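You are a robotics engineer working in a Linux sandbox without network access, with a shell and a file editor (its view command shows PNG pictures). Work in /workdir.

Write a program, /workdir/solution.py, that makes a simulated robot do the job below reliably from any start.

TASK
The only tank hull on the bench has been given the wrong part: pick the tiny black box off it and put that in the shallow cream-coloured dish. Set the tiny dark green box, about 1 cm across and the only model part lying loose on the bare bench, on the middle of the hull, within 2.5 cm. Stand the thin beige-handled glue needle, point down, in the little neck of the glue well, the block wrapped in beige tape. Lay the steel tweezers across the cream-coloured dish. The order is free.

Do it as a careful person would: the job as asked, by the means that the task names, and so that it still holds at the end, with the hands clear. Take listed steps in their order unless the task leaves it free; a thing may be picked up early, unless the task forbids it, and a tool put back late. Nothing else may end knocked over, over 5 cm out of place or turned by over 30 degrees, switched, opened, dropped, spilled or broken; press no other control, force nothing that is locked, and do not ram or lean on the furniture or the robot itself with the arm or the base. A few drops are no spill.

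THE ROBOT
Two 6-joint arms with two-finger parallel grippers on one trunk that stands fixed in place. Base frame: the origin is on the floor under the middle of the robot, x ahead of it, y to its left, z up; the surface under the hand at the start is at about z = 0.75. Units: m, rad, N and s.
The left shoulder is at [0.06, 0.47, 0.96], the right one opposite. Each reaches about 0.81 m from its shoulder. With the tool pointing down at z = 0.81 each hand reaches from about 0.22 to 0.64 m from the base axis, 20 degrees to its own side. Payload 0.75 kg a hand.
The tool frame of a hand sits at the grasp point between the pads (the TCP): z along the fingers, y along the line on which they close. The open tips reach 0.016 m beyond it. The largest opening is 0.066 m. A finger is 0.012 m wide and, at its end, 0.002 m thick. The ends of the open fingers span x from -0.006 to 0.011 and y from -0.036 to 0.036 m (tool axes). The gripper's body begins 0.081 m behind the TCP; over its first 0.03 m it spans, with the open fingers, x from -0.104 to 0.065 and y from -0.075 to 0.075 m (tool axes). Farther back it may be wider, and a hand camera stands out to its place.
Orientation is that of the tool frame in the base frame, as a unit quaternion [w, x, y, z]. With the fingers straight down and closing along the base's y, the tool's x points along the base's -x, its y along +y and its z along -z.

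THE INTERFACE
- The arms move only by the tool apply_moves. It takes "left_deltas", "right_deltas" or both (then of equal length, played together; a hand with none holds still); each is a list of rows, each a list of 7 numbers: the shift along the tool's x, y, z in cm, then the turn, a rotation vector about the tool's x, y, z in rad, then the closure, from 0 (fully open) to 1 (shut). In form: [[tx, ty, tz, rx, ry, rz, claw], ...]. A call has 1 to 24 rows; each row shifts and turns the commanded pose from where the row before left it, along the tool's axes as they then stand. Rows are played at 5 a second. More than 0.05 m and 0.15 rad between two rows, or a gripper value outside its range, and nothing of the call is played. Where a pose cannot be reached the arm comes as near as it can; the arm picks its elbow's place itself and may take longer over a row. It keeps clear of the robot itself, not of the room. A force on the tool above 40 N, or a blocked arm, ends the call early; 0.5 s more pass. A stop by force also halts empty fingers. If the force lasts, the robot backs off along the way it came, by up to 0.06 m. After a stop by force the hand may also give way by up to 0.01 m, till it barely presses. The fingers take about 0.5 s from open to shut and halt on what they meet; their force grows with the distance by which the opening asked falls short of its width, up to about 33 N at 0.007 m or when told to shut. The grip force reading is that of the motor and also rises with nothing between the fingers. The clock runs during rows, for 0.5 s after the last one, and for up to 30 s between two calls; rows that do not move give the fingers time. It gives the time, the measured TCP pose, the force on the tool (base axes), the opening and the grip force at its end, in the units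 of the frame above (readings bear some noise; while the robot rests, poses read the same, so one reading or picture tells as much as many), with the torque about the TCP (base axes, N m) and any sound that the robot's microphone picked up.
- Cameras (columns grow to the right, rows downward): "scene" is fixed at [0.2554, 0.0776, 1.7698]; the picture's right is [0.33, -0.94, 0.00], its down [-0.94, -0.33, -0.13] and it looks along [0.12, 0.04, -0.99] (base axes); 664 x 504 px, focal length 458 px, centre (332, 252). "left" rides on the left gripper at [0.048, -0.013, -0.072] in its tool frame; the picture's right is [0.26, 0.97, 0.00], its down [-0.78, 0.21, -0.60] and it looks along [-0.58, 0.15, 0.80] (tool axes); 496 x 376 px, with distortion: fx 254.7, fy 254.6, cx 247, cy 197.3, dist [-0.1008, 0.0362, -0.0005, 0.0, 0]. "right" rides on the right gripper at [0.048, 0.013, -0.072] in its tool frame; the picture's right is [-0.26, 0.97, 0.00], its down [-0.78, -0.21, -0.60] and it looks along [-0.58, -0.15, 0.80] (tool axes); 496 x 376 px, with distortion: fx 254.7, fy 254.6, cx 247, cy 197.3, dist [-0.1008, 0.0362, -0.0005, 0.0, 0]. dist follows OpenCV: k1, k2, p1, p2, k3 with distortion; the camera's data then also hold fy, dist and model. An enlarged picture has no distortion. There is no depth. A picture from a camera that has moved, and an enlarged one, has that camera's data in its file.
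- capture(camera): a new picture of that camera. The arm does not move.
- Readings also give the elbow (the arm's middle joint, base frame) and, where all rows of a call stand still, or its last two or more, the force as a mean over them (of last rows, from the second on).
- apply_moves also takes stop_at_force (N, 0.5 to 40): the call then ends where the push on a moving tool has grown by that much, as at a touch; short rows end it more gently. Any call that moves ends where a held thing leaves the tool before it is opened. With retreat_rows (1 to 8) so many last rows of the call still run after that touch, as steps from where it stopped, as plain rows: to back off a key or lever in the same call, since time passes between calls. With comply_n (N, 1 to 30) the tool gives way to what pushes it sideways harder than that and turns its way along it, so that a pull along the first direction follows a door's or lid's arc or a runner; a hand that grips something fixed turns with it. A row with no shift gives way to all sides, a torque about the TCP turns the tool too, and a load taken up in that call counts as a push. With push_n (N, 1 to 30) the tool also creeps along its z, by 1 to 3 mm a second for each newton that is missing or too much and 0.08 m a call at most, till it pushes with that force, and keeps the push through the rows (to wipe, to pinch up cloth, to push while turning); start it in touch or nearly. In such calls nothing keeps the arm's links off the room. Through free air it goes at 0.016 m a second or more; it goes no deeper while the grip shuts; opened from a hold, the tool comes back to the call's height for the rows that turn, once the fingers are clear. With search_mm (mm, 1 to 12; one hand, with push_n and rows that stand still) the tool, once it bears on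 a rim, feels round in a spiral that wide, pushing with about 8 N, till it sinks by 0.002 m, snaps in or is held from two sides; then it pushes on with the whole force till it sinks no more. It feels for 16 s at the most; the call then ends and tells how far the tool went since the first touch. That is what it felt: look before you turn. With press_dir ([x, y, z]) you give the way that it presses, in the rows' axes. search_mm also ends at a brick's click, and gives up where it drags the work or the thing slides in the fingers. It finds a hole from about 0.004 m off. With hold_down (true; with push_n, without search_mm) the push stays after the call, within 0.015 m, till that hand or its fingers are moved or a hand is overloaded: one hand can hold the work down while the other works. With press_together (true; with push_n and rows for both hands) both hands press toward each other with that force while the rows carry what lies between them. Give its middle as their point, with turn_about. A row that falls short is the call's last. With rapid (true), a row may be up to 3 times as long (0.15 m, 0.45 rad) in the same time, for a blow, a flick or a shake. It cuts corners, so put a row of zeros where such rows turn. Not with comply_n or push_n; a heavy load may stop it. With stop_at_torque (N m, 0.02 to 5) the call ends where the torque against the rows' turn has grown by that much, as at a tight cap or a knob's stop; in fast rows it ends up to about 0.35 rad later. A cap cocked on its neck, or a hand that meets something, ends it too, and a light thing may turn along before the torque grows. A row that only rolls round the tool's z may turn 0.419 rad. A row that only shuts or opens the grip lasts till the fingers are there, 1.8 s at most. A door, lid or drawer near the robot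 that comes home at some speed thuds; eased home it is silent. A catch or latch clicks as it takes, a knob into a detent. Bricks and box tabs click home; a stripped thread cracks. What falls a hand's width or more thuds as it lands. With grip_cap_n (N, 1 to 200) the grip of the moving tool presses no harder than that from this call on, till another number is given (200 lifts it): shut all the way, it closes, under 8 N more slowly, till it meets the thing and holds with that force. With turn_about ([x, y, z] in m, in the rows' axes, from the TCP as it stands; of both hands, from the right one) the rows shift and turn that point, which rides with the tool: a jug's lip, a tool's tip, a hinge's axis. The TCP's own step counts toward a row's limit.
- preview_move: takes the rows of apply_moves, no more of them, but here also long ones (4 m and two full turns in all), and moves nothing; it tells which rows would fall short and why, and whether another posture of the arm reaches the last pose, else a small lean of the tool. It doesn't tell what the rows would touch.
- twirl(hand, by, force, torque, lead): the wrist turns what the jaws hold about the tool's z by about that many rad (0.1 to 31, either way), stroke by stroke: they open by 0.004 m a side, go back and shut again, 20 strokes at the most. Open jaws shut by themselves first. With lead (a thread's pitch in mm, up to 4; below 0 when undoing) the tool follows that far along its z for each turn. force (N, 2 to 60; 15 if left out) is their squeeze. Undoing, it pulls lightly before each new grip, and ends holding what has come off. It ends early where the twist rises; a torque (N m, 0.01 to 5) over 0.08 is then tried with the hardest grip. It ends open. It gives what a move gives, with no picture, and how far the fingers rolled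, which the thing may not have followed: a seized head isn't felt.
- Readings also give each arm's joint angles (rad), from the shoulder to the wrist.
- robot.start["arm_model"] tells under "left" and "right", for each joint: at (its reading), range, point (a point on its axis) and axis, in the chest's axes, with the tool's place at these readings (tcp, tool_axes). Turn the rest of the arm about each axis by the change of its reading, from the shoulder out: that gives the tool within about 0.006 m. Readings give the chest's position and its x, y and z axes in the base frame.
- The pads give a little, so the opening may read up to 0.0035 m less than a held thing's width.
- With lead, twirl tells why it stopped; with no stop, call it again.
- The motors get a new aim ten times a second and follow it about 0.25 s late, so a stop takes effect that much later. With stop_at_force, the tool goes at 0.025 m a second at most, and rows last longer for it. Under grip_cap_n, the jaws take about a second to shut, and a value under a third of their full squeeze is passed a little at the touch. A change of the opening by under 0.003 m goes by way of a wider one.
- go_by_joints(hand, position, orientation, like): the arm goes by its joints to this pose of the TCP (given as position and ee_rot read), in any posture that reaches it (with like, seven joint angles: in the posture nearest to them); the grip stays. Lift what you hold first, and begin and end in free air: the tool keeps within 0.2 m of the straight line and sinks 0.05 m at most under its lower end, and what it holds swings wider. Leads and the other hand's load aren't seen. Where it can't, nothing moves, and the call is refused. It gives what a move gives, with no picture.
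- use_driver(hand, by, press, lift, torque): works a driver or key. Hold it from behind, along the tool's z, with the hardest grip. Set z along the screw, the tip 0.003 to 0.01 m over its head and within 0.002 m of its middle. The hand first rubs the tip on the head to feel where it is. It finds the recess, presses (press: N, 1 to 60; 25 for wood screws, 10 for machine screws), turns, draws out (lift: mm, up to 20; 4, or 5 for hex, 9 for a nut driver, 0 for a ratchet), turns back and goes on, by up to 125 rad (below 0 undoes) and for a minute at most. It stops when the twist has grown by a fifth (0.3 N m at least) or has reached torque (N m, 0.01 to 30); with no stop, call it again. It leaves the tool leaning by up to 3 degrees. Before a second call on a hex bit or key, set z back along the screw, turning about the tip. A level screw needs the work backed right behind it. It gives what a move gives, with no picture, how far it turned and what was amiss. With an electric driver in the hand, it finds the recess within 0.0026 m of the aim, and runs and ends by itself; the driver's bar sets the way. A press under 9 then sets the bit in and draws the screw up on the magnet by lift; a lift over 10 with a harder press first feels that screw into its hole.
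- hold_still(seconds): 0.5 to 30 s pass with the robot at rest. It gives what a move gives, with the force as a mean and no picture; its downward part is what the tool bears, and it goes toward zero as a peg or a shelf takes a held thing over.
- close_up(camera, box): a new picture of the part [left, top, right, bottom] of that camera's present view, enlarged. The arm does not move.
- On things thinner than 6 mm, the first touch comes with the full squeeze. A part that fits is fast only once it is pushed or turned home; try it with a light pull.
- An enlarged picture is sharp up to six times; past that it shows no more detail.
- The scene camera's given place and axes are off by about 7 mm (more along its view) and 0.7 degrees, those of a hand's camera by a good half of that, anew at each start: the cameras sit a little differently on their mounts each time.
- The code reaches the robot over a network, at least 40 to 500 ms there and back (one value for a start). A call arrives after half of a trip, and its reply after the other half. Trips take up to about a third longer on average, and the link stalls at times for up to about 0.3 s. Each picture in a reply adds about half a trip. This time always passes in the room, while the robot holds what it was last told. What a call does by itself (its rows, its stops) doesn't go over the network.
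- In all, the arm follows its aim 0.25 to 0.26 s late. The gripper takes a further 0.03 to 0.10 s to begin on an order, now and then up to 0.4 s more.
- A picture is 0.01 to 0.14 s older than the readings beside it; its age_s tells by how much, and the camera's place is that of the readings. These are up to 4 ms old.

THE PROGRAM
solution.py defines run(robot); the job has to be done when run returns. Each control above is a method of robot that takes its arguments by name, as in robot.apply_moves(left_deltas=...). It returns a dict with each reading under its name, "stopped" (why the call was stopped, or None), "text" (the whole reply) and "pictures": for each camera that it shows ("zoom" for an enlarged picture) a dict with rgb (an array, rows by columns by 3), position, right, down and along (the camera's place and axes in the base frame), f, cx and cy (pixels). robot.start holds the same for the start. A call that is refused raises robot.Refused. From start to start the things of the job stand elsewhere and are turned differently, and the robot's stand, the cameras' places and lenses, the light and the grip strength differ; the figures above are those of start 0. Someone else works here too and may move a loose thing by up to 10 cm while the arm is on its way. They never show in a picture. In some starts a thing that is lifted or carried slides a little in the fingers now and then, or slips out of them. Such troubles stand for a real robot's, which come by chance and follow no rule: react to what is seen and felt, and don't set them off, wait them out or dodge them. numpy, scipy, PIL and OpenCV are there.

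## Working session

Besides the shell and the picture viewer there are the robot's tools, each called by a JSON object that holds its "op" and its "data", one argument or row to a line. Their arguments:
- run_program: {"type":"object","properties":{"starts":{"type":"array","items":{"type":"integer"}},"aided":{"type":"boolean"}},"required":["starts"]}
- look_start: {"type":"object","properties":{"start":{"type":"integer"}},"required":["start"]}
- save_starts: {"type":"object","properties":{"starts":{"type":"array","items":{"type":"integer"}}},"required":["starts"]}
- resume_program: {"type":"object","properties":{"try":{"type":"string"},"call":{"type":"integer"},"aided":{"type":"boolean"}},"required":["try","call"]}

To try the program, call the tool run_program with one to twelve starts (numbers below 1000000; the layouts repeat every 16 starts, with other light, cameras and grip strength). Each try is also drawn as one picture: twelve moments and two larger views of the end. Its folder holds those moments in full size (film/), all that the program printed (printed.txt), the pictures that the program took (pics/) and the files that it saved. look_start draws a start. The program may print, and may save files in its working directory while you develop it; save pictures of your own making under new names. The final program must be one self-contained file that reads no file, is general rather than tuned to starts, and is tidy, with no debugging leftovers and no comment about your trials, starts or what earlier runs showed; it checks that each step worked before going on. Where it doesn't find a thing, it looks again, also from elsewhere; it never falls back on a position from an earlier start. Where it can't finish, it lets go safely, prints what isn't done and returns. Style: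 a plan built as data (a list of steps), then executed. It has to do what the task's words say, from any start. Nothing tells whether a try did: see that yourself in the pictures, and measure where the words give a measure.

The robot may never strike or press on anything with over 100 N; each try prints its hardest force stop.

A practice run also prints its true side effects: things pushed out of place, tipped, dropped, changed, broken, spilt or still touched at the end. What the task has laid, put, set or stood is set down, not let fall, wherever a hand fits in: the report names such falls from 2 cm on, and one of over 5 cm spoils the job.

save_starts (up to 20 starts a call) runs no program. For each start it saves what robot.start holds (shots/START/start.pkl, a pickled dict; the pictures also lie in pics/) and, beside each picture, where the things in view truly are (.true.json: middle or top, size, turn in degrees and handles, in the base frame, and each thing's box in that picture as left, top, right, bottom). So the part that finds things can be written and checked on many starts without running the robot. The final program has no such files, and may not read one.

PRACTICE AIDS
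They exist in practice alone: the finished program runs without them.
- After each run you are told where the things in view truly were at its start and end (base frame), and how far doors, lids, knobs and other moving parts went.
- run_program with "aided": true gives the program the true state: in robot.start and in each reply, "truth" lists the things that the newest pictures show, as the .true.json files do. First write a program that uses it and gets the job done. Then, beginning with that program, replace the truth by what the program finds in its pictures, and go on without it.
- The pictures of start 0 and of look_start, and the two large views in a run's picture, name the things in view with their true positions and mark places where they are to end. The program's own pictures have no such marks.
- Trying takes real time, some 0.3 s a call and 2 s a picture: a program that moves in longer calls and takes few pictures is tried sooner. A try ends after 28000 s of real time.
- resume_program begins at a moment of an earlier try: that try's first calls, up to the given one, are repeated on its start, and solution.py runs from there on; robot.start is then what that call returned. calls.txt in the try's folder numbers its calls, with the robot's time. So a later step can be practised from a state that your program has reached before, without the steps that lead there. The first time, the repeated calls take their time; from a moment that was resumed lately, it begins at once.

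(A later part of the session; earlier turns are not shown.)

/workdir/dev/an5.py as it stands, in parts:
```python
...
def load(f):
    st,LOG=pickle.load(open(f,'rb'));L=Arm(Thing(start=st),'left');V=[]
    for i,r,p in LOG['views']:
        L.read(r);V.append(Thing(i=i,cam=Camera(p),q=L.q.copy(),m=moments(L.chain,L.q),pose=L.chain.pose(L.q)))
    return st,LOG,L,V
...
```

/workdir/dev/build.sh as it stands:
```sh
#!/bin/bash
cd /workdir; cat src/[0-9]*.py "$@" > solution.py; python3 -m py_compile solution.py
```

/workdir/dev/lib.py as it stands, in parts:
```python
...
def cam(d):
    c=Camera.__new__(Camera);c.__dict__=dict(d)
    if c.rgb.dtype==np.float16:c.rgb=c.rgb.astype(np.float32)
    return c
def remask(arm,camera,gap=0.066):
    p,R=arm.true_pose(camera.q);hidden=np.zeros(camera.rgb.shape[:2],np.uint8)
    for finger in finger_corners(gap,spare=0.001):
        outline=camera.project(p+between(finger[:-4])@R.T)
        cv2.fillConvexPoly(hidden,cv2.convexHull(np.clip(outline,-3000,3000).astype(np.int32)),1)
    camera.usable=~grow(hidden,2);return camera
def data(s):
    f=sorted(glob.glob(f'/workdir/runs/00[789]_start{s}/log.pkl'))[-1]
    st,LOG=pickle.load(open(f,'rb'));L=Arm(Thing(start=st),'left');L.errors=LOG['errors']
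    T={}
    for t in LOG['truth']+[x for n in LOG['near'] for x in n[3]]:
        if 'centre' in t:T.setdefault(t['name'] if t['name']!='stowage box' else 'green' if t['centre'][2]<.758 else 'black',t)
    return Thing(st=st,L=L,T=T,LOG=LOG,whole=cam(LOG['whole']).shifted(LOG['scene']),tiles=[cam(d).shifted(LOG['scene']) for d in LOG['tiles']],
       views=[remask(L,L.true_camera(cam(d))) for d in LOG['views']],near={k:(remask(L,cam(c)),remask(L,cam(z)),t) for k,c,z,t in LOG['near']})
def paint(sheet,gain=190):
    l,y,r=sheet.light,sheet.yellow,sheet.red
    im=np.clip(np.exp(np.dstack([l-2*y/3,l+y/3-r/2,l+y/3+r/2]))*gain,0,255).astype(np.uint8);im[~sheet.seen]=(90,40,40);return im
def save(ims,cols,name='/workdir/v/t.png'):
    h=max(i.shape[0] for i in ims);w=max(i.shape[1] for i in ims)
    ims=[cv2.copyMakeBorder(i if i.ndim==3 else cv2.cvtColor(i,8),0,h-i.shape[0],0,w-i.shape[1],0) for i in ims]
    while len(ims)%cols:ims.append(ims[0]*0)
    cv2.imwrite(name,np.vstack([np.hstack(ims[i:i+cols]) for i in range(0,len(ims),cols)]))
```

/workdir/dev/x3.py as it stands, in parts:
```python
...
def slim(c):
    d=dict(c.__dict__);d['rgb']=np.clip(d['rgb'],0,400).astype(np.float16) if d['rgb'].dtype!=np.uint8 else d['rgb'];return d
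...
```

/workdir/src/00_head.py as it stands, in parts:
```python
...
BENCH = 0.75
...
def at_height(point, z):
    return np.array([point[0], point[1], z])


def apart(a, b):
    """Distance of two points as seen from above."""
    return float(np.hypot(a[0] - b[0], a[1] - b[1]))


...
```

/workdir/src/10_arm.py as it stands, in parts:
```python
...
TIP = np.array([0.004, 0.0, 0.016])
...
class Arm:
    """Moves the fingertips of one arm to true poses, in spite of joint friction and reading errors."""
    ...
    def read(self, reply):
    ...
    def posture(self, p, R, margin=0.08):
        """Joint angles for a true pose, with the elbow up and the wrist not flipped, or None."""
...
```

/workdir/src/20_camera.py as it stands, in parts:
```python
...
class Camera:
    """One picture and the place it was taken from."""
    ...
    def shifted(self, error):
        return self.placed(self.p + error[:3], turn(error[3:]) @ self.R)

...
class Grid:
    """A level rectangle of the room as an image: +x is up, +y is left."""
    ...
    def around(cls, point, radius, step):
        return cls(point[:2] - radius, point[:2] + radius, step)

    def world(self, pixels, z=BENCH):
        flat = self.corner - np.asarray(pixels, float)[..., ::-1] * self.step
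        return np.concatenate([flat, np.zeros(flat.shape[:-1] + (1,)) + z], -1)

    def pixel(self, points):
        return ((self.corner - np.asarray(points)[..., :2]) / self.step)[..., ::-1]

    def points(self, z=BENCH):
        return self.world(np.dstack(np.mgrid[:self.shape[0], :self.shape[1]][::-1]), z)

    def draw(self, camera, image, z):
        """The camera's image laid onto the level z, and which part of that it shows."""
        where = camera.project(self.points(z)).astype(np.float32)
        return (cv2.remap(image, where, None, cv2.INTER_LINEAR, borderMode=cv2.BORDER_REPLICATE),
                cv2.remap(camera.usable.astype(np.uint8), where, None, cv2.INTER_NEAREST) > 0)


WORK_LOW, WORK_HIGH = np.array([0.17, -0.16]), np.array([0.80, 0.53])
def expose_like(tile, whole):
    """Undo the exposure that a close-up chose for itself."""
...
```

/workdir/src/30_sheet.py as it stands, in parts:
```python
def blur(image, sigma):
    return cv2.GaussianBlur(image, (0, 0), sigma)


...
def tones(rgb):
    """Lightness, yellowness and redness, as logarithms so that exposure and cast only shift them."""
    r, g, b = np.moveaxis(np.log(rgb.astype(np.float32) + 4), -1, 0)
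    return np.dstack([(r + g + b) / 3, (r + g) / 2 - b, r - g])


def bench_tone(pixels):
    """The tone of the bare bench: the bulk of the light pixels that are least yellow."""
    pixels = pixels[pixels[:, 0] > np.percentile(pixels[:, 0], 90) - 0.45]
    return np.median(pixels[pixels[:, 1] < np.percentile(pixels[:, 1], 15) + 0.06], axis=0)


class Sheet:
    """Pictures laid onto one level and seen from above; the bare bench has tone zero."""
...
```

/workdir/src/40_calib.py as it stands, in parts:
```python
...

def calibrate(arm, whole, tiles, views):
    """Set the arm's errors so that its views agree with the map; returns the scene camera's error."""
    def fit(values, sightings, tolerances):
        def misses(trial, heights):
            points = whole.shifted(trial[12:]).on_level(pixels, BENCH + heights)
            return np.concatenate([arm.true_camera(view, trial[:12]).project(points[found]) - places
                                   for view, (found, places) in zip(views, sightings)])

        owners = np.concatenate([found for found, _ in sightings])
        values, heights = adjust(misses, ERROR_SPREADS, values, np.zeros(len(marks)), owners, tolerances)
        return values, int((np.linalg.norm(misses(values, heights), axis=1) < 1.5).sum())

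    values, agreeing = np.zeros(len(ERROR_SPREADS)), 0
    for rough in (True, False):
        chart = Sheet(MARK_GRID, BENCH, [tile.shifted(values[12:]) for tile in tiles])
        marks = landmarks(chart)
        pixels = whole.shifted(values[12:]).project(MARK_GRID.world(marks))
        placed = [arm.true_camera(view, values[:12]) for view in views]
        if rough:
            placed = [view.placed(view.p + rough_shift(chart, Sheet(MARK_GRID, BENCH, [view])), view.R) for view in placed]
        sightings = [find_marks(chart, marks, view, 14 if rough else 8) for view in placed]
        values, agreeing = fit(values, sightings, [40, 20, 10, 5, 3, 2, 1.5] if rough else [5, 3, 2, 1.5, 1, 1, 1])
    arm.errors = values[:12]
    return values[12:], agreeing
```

{"op": "run_program", "data": {
  "starts": [14,15],
  "aided": true
}}

```text
start 14: the program ran to its end; ended at 98 s after 66 calls; force stops 0; side effects: none; picture: runs/009_start14/film.png
truly, at the start (base frame, m): glue needle middle [0.32, 0.136, 0.752], turned 0.0 degrees; taped glue well middle [0.327, 0.0, 0.769], turned -90.0 degrees; stowage box middle [0.43, 0.17, 0.765], turned -90.0 degrees; dish flaps top [0.46, 0.342, 0.751], turned -82.0 degrees; glue-stained reject hull middle [0.43, 0.17, 0.759], turned 0.0 degrees; steel tweezers middle [0.66, 0.236, 0.754], turned 167.0 degrees; taped flap dish middle [0.46, 0.342, 0.756], turned -82.0 degrees; lid middle [0.474, -0.002, 0.868], turned 70.0 degrees; lid middle [0.5, 0.05, 0.878], turned -134.0 degrees; black dipping cap middle [0.274, 0.023, 0.754], turned -90.0 degrees; hook dish middle [0.261, -0.063, 0.757], turned -90.0 degrees; glue bottle middle [0.474, -0.002, 0.811], turned 70.0 degrees; glue remover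 bottle middle [0.5, 0.05, 0.816], turned -134.0 degrees; wheel dish middle [0.407, -0.079, 0.757], turned -90.0 degrees; spare wheel middle [0.423, -0.055, 0.753], turned -90.0 degrees; plate dish middle [0.33, -0.134, 0.757], turned -90.0 degrees
truly, at the end (base frame, m): glue needle middle [0.32, 0.136, 0.752], turned 0.0 degrees; taped glue well middle [0.327, 0.0, 0.769], turned -90.0 degrees; dish flaps top [0.46, 0.342, 0.751], turned -82.0 degrees; glue-stained reject hull middle [0.43, 0.17, 0.759], turned 0.0 degrees; steel tweezers middle [0.66, 0.236, 0.754], turned 167.0 degrees; taped flap dish middle [0.46, 0.342, 0.756], turned -82.0 degrees; mud flap middle [0.445, 0.35, 0.752], turned -47.0 degrees; mud flap middle [0.455, 0.341, 0.752], turned 130.0 degrees; counting scale middle [0.31, -0.68, 0.759], turned -87.0 degrees; mud flap middle [0.46, 0.348, 0.754], turned -52.0 degrees; mud flap middle [0.458, 0.364, 0.754], turned -162.0 degrees; mud flap middle [0.468, 0.34, 0.752], turned -157.0 degrees; mud flap middle [0.468, 0.358, 0.754], turned 16.0 degrees; mud flap middle [0.474, 0.331, 0.752], turned 111.0 degrees; lid middle [0.5, 0.05, 0.878], turned -134.0 degrees; reject bin middle [0.555, -0.47, 0.813], turned -90.0 degrees
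truly, parts that move: dial turns from 0 (shut) to 355 (open) degrees: 0 at the start, 0 to 0 on the way, 0 at the end; tweezer arm turns from 0 (shut) to 6 (open) degrees: -0 at the start, -0 to -0 on the way, -0 at the end
cal 712 9 [-0.3 -0.1  0.   1.2  1.8 -1.8]

start 15: the program ran to its end; ended at 108 s after 66 calls; force stops 0; side effects: none; picture: runs/009_start15/film.png
truly, at the start (base frame, m): glue needle middle [0.32, 0.136, 0.752], turned 0.0 degrees; taped glue well middle [0.327, 0.0, 0.769], turned -90.0 degrees; dish flaps top [0.447, 0.261, 0.751], turned 13.0 degrees; stowage box middle [0.295, 0.284, 0.751], turned 109.0 degrees; glue-stained reject hull middle [0.43, 0.17, 0.759], turned 0.0 degrees; steel tweezers middle [0.605, 0.15, 0.754], turned 123.0 degrees; taped flap dish middle [0.447, 0.261, 0.756], turned 13.0 degrees; lid middle [0.474, -0.002, 0.868], turned 70.0 degrees; lid middle [0.5, 0.05, 0.878], turned -134.0 degrees; black dipping cap middle [0.274, 0.023, 0.754], turned -90.0 degrees; hook dish middle [0.261, -0.063, 0.757], turned -90.0 degrees; glue bottle middle [0.474, -0.002, 0.811], turned 70.0 degrees; glue remover bottle middle [0.5, 0.05, 0.816], turned -134.0 degrees; wheel dish middle [0.407, -0.079, 0.757], turned -90.0 degrees; spare wheel middle [0.423, -0.055, 0.753], turned -90.0 degrees; hatch cover middle [0.428, 0.287, 0.752], turned 13.0 degrees
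truly, at the end (base frame, m): glue needle middle [0.32, 0.136, 0.752], turned 0.0 degrees; taped glue well middle [0.327, 0.0, 0.769], turned -90.0 degrees; dish flaps top [0.447, 0.261, 0.751], turned 13.0 degrees; glue-stained reject hull middle [0.43, 0.17, 0.759], turned 0.0 degrees; steel tweezers middle [0.605, 0.15, 0.754], turned 123.0 degrees; taped flap dish middle [0.447, 0.261, 0.756], turned 13.0 degrees; mud flap middle [0.425, 0.256, 0.754], turned -66.0 degrees; mud flap middle [0.43, 0.267, 0.754], turned 112.0 degrees; mud flap middle [0.441, 0.26, 0.754], turned 44.0 degrees; mud flap middle [0.44, 0.245, 0.752], turned 49.0 degrees; mud flap middle [0.448, 0.269, 0.752], turned -61.0 degrees; mud flap middle [0.449, 0.256, 0.752], turned -134.0 degrees; mud flap middle [0.457, 0.276, 0.752], turned -153.0 degrees; counting scale middle [0.31, -0.68, 0.759], turned -87.0 degrees; lid middle [0.5, 0.05, 0.878], turned -134.0 degrees; counting scale tare button middle [0.227, -0.739, 0.769], slid to -0.0 (shut 0.0, open 0.002)
truly, parts that move: dial turns from 0 (shut) to 355 (open) degrees: 0 at the start, 0 to 0 on the way, 0 at the end; tweezer arm turns from 0 (shut) to 6 (open) degrees: -0 at the start, -0 to -0 on the way, -0 at the end; counting scale tare button slides from 0 (shut) to 2 (open) mm: -0 at the start, -0 to -0 on the way, -0 at the end
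cal 674 9 [ 0.4  0.2 -0.2 -0.7  1.7 -0. ]
```

```bash
cd /workdir; export OMP_NUM_THREADS=1 OPENBLAS_NUM_THREADS=1; cat runs/008_start1/pics/005_zoom.json; echo; ls runs/008_start1/pics | grep png | tr '\n' ' '; head -12 runs/008_start1/calls.txt | cut -c1-200; cat >> dev/lib.py <<'E'
import json
def pic(f):
    d=json.load(open(f[:-4]+'.json'));d=d.get('camera',d) if isinstance(d.get('camera'),dict) else d
    d['rgb']=cv2.imread(f)[...,::-1].copy();return d
def handpic(L,f):
    c=Camera(pic(f));R=c.R@L.mount[1].T;p=c.p-R@L.mount[0]
    e=L.errors;L.errors=np.zeros(12);c.q=L.posture(p+R@TIP,R,-1);L.errors=e
    return c
E
cat > dev/rebuild.py <<'E'
import sys;sys.path.insert(0,'/workdir/dev')
from lib import *
for s in map(int,sys.argv[1:]):
    st=pickle.load(open(f'shots/{s}/start.pkl','rb'));L=Arm(Thing(start=st),'left')
    fs=sorted(glob.glob(f'runs/008_start{s}/pics/*.png'))[3:]
    whole=Camera(pic(fs[0]));k=[i for i,f in enumerate(fs) if 'left' in f]
    tiles=[expose_like(Camera(pic(f)),whole) for f in fs[1:k[0]]]
    views=[remask(L,handpic(L,fs[i])) for i in k[:13]]
    err,n=calibrate(L,whole,tiles,views);print(s,n,np.degrees(L.errors[:6]))
    truth=[t for f in glob.glob(f'shots/{s}/pics/*.true.json') for t in json.load(open(f))['things']]
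    pickle.dump((st,dict(truth=truth,near=[],whole=slim(whole),tiles=[slim(t) for t in tiles],views=[slim(v) for v in views],errors=L.errors,scene=err)),open(f'runs/008_start{s}/log.pkl','wb'))
E
(python3 dev/rebuild.py 1 2 3 8 & python3 dev/rebuild.py 9 11 12; wait)
```

```text
{"position": [0.2056, 0.072, 1.756], "right": [0.4085, -0.9128, 0.0], "down": [-0.9038, -0.4045, -0.1399], "along": [0.1277, 0.0571, -0.9902], "f": 1671.7, "cx": 713.3, "cy": 828.4, "age_s": 0.069}
000_left.png 000_right.png 000_scene.png 004_scene.png 005_zoom.png 006_zoom.png 007_zoom.png 008_zoom.png 009_zoom.png 010_zoom.png 011_zoom.png 012_zoom.png 013_zoom.png 016_left.png 018_left.png 021_left.png 023_left.png 025_left.png 028_left.png 032_left.png 035_left.png 037_left.png 040_left.png 042_left.png 045_left.png 047_left.png 048_scene.png 1 4.8 s apply_moves
2 9.0 s apply_moves
3 9.1 s capture
4 9.2 s close_up
5 9.3 s close_up
6 9.4 s close_up
7 9.5 s close_up
8 9.7 s close_up
9 9.8 s close_up
10 9.9 s close_up
11 10.0 s close_up
12 10.1 s close_up
9 563 [-0.16  0.06  0.22  0.16  1.24  1.82]
11 544 [-0.11 -0.12  0.14 -0.04 -0.15 -0.52]
12 603 [ 0.72  0.59 -0.86 -2.94 -0.1  -0.25]
1 632 [-1.01  0.14 -0.57  2.14 -1.36 -2.32]
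2 619 [-0.26  0.26 -0.6   0.82 -3.84 -2.1 ]
3 591 [-0.33  0.27 -0.65  0.35 -1.92 -1.64]
8 557 [ 0.28 -0.17  0.37 -0.87 -0.95  1.2 ]
```

```bash
cd /workdir; export OMP_NUM_THREADS=1 OPENBLAS_NUM_THREADS=1; python3 - <<'E'
import sys;sys.path.insert(0,'/workdir/dev')
from lib import *
ims=[];l=[]
for s in range(16):
    d=data(s);sh=Sheet(Grid(np.array([.24,-.08]),np.array([.74,.44]),.00105),BENCH,d.tiles);ims.append(paint(sh))
    sh=Sheet(Grid.around(np.array([.48,.025+(.05 if s==12 else 0)]),.085,.0007),.882,d.tiles);l.append(paint(sh,150))
save(ims,4);save(l,8,'v/u.png')
E
```

```text
(no output)
```

View /workdir/v/t.png

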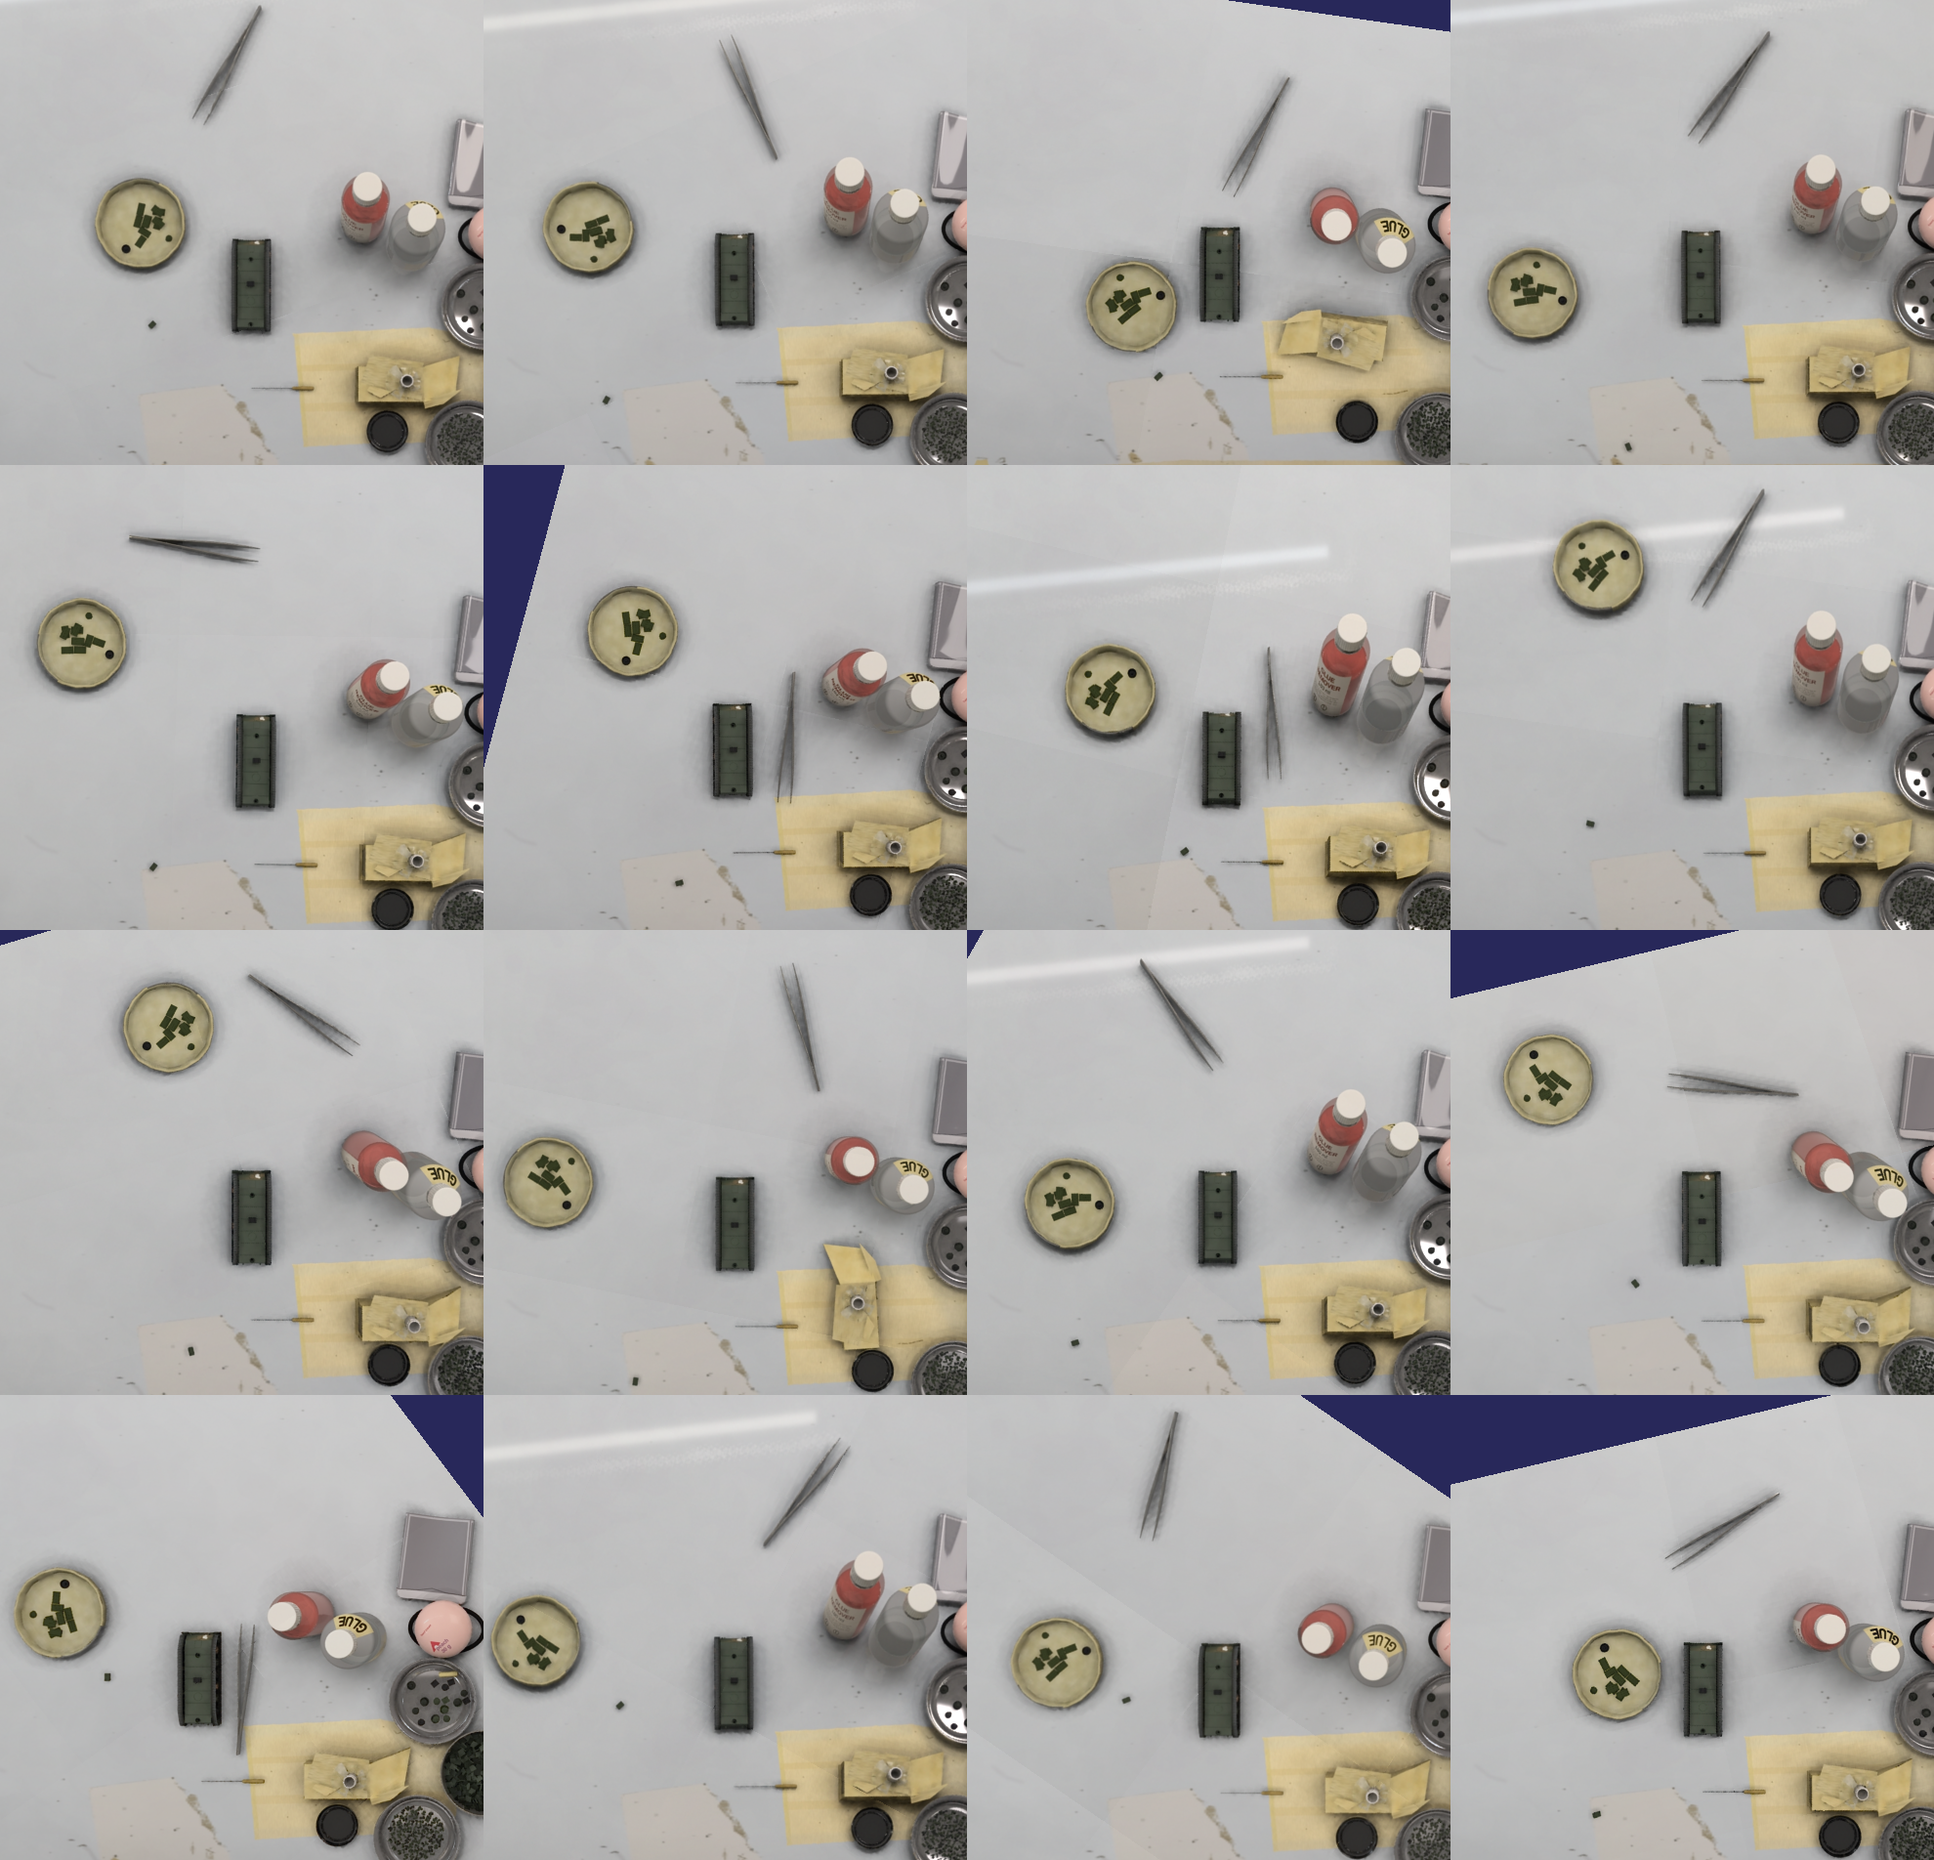

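View /workdir/v/u.png

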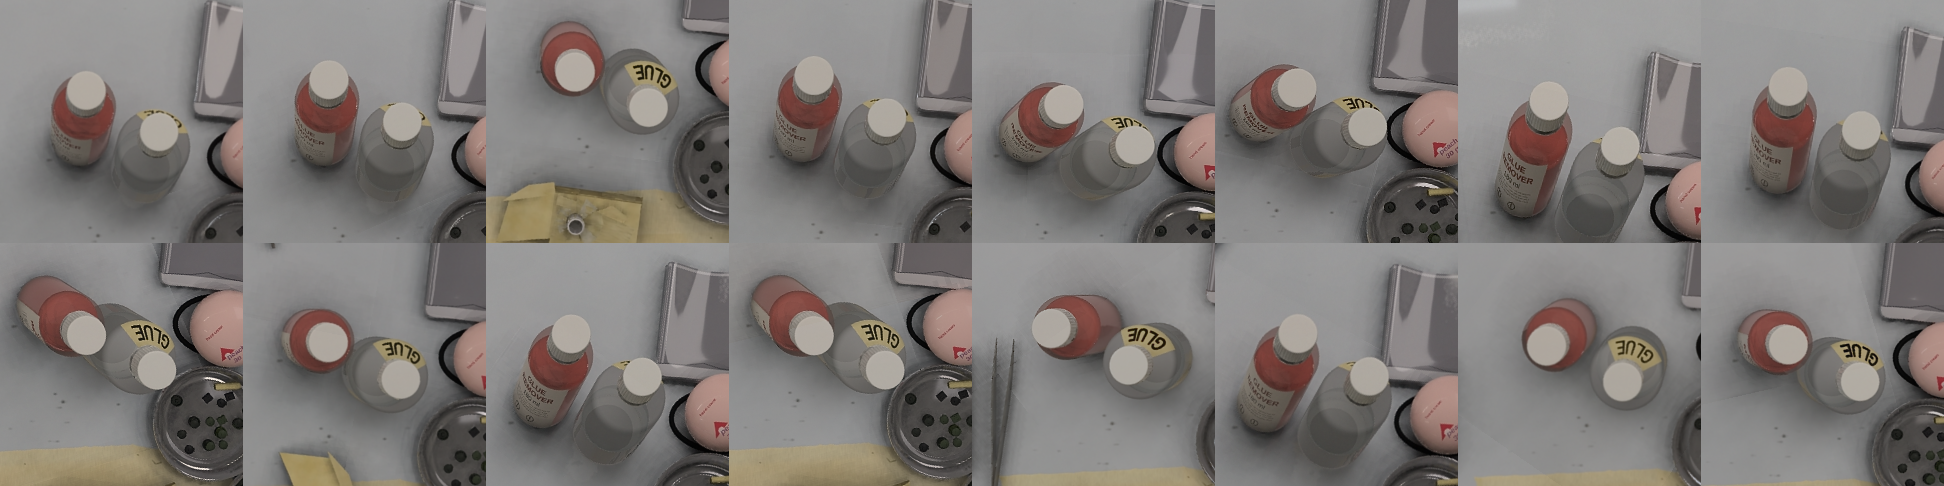

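```bash
cd /workdir; export OMP_NUM_THREADS=1 OPENBLAS_NUM_THREADS=1; python3 - <<'E'
import sys;sys.path.insert(0,'/workdir/dev')
from lib import *
ims=[]
S=(0,4,5,6,7,10,13,14,15)
D={s:data(s) for s in S}
for k,z,r,g,up in(('black',.766,.022,500,0),('green',.753,.022,190,0),('taped glue well',.789,.022,190,0)):
  for s in S:
    d=D[s];c=np.array(d.T[k]['centre']);sh=Sheet(Grid.around(c,r,.0002),z,[d.near[k][1]])
    full=Sheet(Grid.around(c,r,.0002),z,[expose_like(d.near[k][1],d.near[k][0])])
    ims.append(paint(sh,150))
  for s in S:
    d=D[s];c=np.array(d.T[k]['centre']);sh=Sheet(Grid.around(c,r,.0002),z,d.tiles);ims.append(paint(sh,g))
save(ims,9)
E
```

```text
(no output)
```

View /workdir/v/t.png

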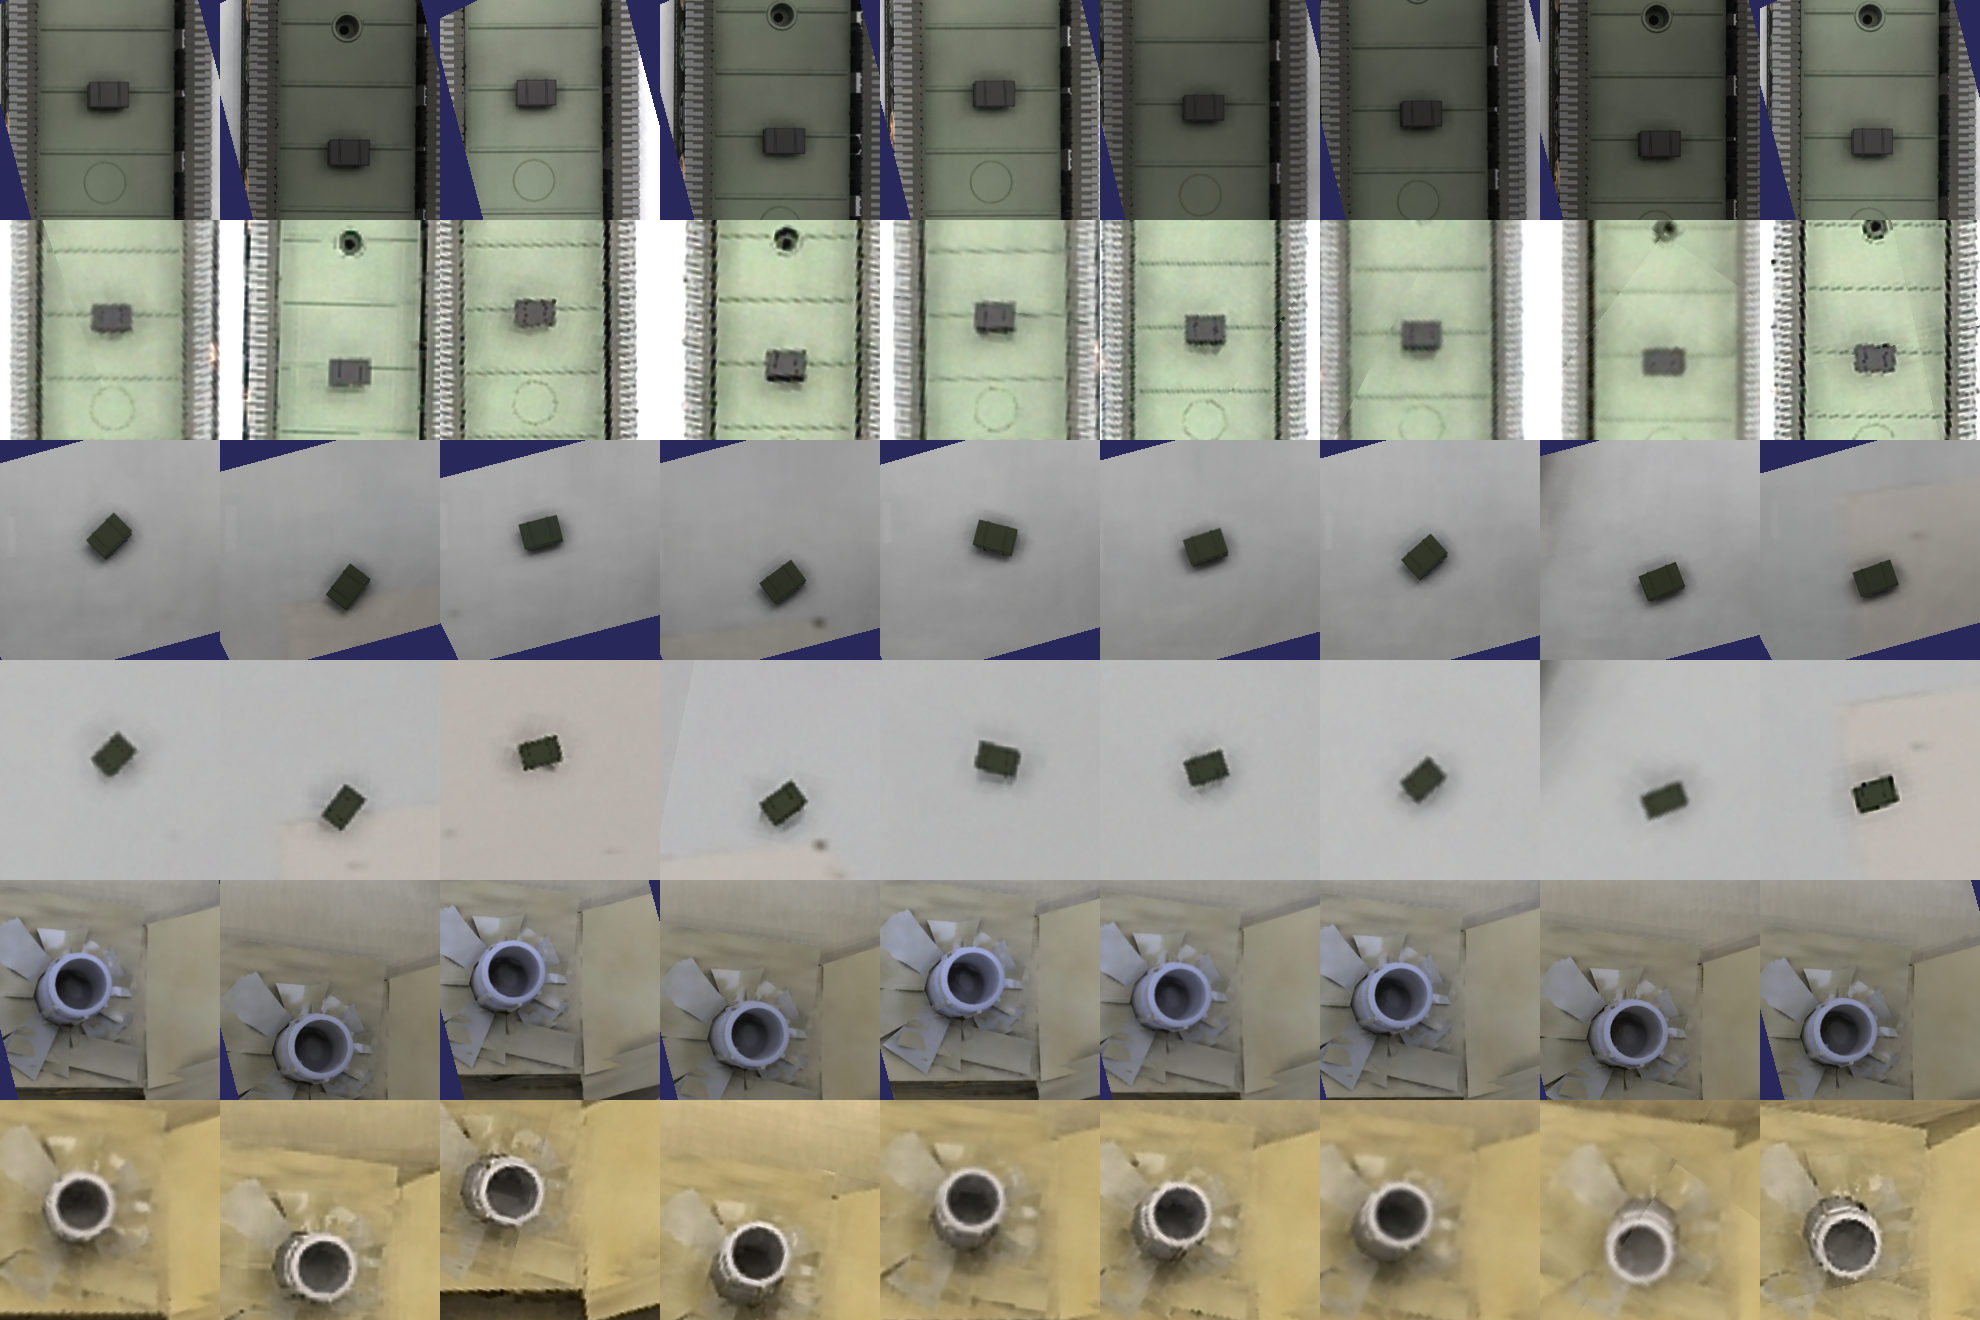

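```bash
cd /workdir; export OMP_NUM_THREADS=1 OPENBLAS_NUM_THREADS=1; python3 - <<'E'
s=open('src/30_sheet.py').read()
a=s.index('def bench_tone');
s=s[:a]+'''def bench_tone(camera):
    """The tone of the bare bench: the bulk of the light pixels that are least yellow."""
    image, seen = Grid(WORK_LOW, WORK_HIGH, 0.004).draw(camera, camera.rgb, BENCH)
    pixels = tones(image if seen.sum() > 300 else camera.rgb)[seen if seen.sum() > 300 else camera.usable]
    pixels = pixels[pixels[:, 0] > np.percentile(pixels[:, 0], 85) - 0.45]
    return np.median(pixels[pixels[:, 1] < np.percentile(pixels[:, 1], 15) + 0.06], axis=0)


class Sheet:
    """A picture and its close-ups, laid onto one level and seen from above; the bare bench has tone zero."""

    def __init__(self, grid, z, cameras):
        self.grid, self.z, self.eye = grid, z, cameras[0].p
        self.tone = np.zeros(grid.shape + (3,), np.float32)
        self.seen = np.zeros(grid.shape, bool)
        bare = bench_tone(cameras[0])
        for camera in cameras:
            image = tones(camera.rgb) - bare
            fineness = grid.step * camera.focal[0] / np.linalg.norm(camera.p - grid.world(np.array(grid.shape[::-1]) / 2, z))
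            if fineness > 1.3:
                image = blur(image, 0.45 * fineness)
            drawn, seen = grid.draw(camera, image, z)
            self.tone[seen] = drawn[seen]
            self.seen |= seen
        self.light, self.yellow, self.red = (np.ascontiguousarray(self.tone[..., k]) for k in range(3))

    def px(self, length):
        return length / self.grid.step

    def smooth(self, image, length):
        return blur(image, max(0.5, self.px(length)))

    def darker(self, width):
        """How much darker than their surroundings the things under this width are."""
        size = 2 * int(self.px(width) / 2) + 1
        return cv2.morphologyEx(self.light, cv2.MORPH_BLACKHAT, np.ones((size, size), np.uint8))

    def near(self, point, radius):
        return np.linalg.norm(self.grid.points()[..., :2] - point[:2], axis=-1) < radius

    def sample(self, image, points):
        """The image at these rows of points; not a number where the sheet shows nothing."""
        where = self.grid.pixel(points).astype(np.float32)
        return cv2.remap(np.where(self.seen, image, np.nan).astype(np.float32), where, None, cv2.INTER_LINEAR,
                         borderMode=cv2.BORDER_CONSTANT, borderValue=np.nan)


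'''
open('src/30_sheet.py','w').write(s)
E
cat > src/35_find.py <<'E'
# ---------------------------------------------------------------- finding things

def ramp(values, none, full):
    return np.clip((values - none) / (full - none), 0.0, 1.0)


def share(samples, allowed=0.3):
    """The mean of each row of samples; unseen ones beyond the allowed part count as zero."""
    seen = np.isfinite(samples).sum(1)
    return np.nansum(samples, 1) / np.maximum(seen, (1 - allowed) * samples.shape[1])


def patch(us, vs):
    """Pattern points in millimetres: u along a thing, v across it."""
    return np.array(list(itertools.product(np.atleast_1d(us), np.atleast_1d(vs)))) / 1000


def ring(radius, count=24):
    angles = np.arange(count) * 2 * np.pi / count
    return np.stack([np.cos(angles), np.sin(angles)], -1) * radius / 1000


def search(sheet, score, where, spacing, turns=1, period=np.pi, least=0.5, most=1):
    """Places and turns at which a pattern scores best. `score` is given a way to sample images under it."""
    def rate(poses):
        def probe(image, pattern):
            cos, sin = np.cos(poses[:, 2:]), np.sin(poses[:, 2:])
            u, v = pattern.T
            return sheet.sample(image, np.stack([poses[:, :1] + u * cos - v * sin, poses[:, 1:2] + u * sin + v * cos], -1))

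        return np.nan_to_num(score(probe))

    stride = max(1, int(round(sheet.px(spacing))))
    spots = sheet.grid.world(np.argwhere((where & sheet.seen)[::stride, ::stride])[:, ::-1] * stride)[:, :2]
    if not len(spots):
        return []
    poses = np.array([(*spot, angle) for spot in spots for angle in np.arange(turns) * period / turns])
    scores = np.concatenate([rate(poses[k:k + 30000]) for k in range(0, len(poses), 30000)])
    nudges = np.array(list(itertools.product(range(-2, 3), range(-2, 3), range(-2, 3) if turns > 1 else [0])))
    found = []
    for _ in range(most + 3):
        pose = poses[np.argmax(scores)]
        if scores.max() < 0.4 * least:
            break
        turned = np.cos((poses[:, 2] - pose[2]) * 2 * np.pi / period) < 0
        scores[(np.linalg.norm(poses[:, :2] - pose[:2], axis=1) < 4 * spacing) & ~turned] = 0
        for scale in (0.5, 0.5, 0.25, 0.12):
            trials = pose + nudges * scale * np.array([spacing, spacing, period / turns])
            rated = rate(trials)
            pose = trials[rated > rated.max() - 0.004].mean(0)
        found.append(Thing(at=at_height(pose, sheet.z), angle=pose[2], score=float(rated.max())))
    kept = []
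    for thing in sorted(found, key=lambda t: -t.score):
        if thing.score >= least and all(apart(thing.at, other.at) > 4 * spacing for other in kept):
            kept.append(thing)
    return kept[:most]


def best(things):
    return things[0] if things else None


def sheet_of(pictures, z, step, around=None, radius=None):
    return Sheet(Grid(WORK_LOW, WORK_HIGH, step) if around is None else Grid.around(around, radius, step), z, pictures)


E
python3 - <<'E'
s=open('/workdir/src/40_calib.py').read()
s=s.replace("def calibrate(arm, whole, tiles, views):","def calibrate(arm, scene, views):").replace("[tile.shifted(values[12:]) for tile in tiles]","[camera.shifted(values[12:]) for camera in scene]").replace("whole.shifted","scene[0].shifted")
open('/workdir/src/40_calib.py','w').write(s)
s=open('/workdir/dev/lib.py').read()
s=s.replace("tiles=[cam(d).shifted(LOG['scene']) for d in LOG['tiles']]","tiles=[cam(d).shifted(LOG['scene']) for d in [LOG['whole']]+LOG['tiles']]").replace("(remask(L,cam(c)),remask(L,cam(z)),t)","[remask(L,cam(c)),expose_like(remask(L,cam(z)),cam(c))]")
open('/workdir/dev/lib.py','w').write(s)
E
dev/build.sh dev/x3.py; python3 - <<'E'
import sys;sys.path.insert(0,'/workdir/dev')
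from lib import *
for s in(0,4,5,6,7,10,13,14,15):
  d=data(s)
  for mode in(0,1):
    P=lambda k:d.near[k] if mode else d.tiles
    c=np.array(d.T['black']['centre']);sh=sheet_of(P('black'),.766,.0003,c,.03)
    m=np.where(sh.seen&(abs(sh.grid.points()[...,1]-c[1])<.007)&(abs(sh.grid.points()[...,0]-c[0])<.014),blur(sh.light-2*sh.red,6),9);b=sh.grid.world(cv2.minMaxLoc(m)[2])
    f=lambda p,r:np.median(sh.tone[sh.near(p,r)],0)
    o=['bl',f(b,.002),'deck',f(b+[.008,0,0],.003),'track',f(b+[0,.018,0],.002)]
    c=np.array(d.T['green']['centre']);sh=sheet_of(P('green'),.753,.0003,c,.02);b=sh.grid.world(cv2.minMaxLoc(blur(sh.light,6))[2])
    print(s,mode,*o,'gr',f(b,.002),'by',f(b+[.008,0,0],.002))
E
```

```text
0 0 bl [-1.68 -0.01  0.01] deck [-0.98  0.11 -0.06] track [-1.11  0.03 -0.  ] gr [-1.22  0.23 -0.11] by [-0.05 -0.   -0.  ]
0 1 bl [-1.49  0.03  0.02] deck [-0.95  0.1  -0.05] track [-1.03  0.02 -0.01] gr [-1.38  0.23 -0.1 ] by [-0.14 -0.   -0.  ]
4 0 bl [-1.67  0.02  0.02] deck [-0.97  0.11 -0.07] track [-1.15  0.03 -0.01] gr [-1.25  0.24 -0.1 ] by [-0.07  0.   -0.  ]
4 1 bl [-1.64  0.03  0.02] deck [-1.07  0.11 -0.06] track [-1.05  0.03 -0.01] gr [-1.59  0.25 -0.1 ] by [-0.29 -0.01 -0.01]
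5 0 bl [-1.67  0.03  0.02] deck [-0.99  0.12 -0.07] track [-1.14  0.05  0.  ] gr [-1.25  0.25 -0.09] by [-0.06  0.05  0.03]
5 1 bl [-1.56  0.02  0.03] deck [-0.93  0.11 -0.06] track [-0.93  0.03 -0.01] gr [-1.39  0.23 -0.1 ] by [-0.16  0.05  0.03]
6 0 bl [-1.7   0.02 -0.  ] deck [-1.    0.12 -0.07] track [-1.12  0.04 -0.01] gr [-1.25  0.24 -0.11] by [-0.06 -0.01 -0.01]
6 1 bl [-1.65  0.01  0.01] deck [-1.04  0.1  -0.06] track [-1.02  0.02 -0.01] gr [-1.48  0.23 -0.11] by [-0.21 -0.   -0.  ]
7 0 bl [-1.68  0.01  0.02] deck [-0.98  0.11 -0.07] track [-1.05  0.02 -0.01] gr [-1.25  0.24 -0.1 ] by [-0.06 -0.    0.  ]
7 1 bl [-1.63  0.04  0.02] deck [-1.05  0.11 -0.06] track [-1.02  0.03 -0.01] gr [-1.4   0.24 -0.09] by [-0.14 -0.01 -0.01]
10 0 bl [-1.68  0.02  0.01] deck [-0.98  0.11 -0.07] track [-1.08  0.03 -0.01] gr [-1.25  0.22 -0.11] by [-0.05 -0.   -0.  ]
10 1 bl [-1.65  0.04  0.03] deck [-1.05  0.11 -0.05] track [-1.06  0.03 -0.  ] gr [-1.4   0.23 -0.08] by [-0.19 -0.01 -0.01]
13 0 bl [-1.7   0.01  0.01] deck [-1.01  0.11 -0.07] track [-1.03  0.02 -0.01] gr [-1.22  0.23 -0.1 ] by [-0.03 -0.    0.  ]
13 1 bl [-1.65  0.02  0.03] deck [-1.05  0.11 -0.06] track [-1.02  0.02 -0.01] gr [-1.47  0.23 -0.1 ] by [-0.22 -0.01 -0.01]
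14 0 bl [-1.67  0.02  0.  ] deck [-0.97  0.12 -0.07] track [-1.13  0.05 -0.  ] gr [-1.21  0.23 -0.09] by [-0.04  0.   -0.  ]
14 1 bl [-1.65  0.04  0.03] deck [-1.08  0.12 -0.05] track [-1.01  0.03 -0.01] gr [-1.61  0.28 -0.08] by [-0.28  0.   -0.  ]
15 0 bl [-1.64  0.    0.  ] deck [-0.95  0.11 -0.07] track [-1.21  0.05  0.  ] gr [-1.23  0.24 -0.1 ] by [-0.06  0.05  0.03]
15 1 bl [-1.52  0.01  0.01] deck [-0.95  0.1  -0.06] track [-0.97  0.02 -0.01] gr [-1.4   0.22 -0.1 ] by [-0.15  0.05  0.03]
```

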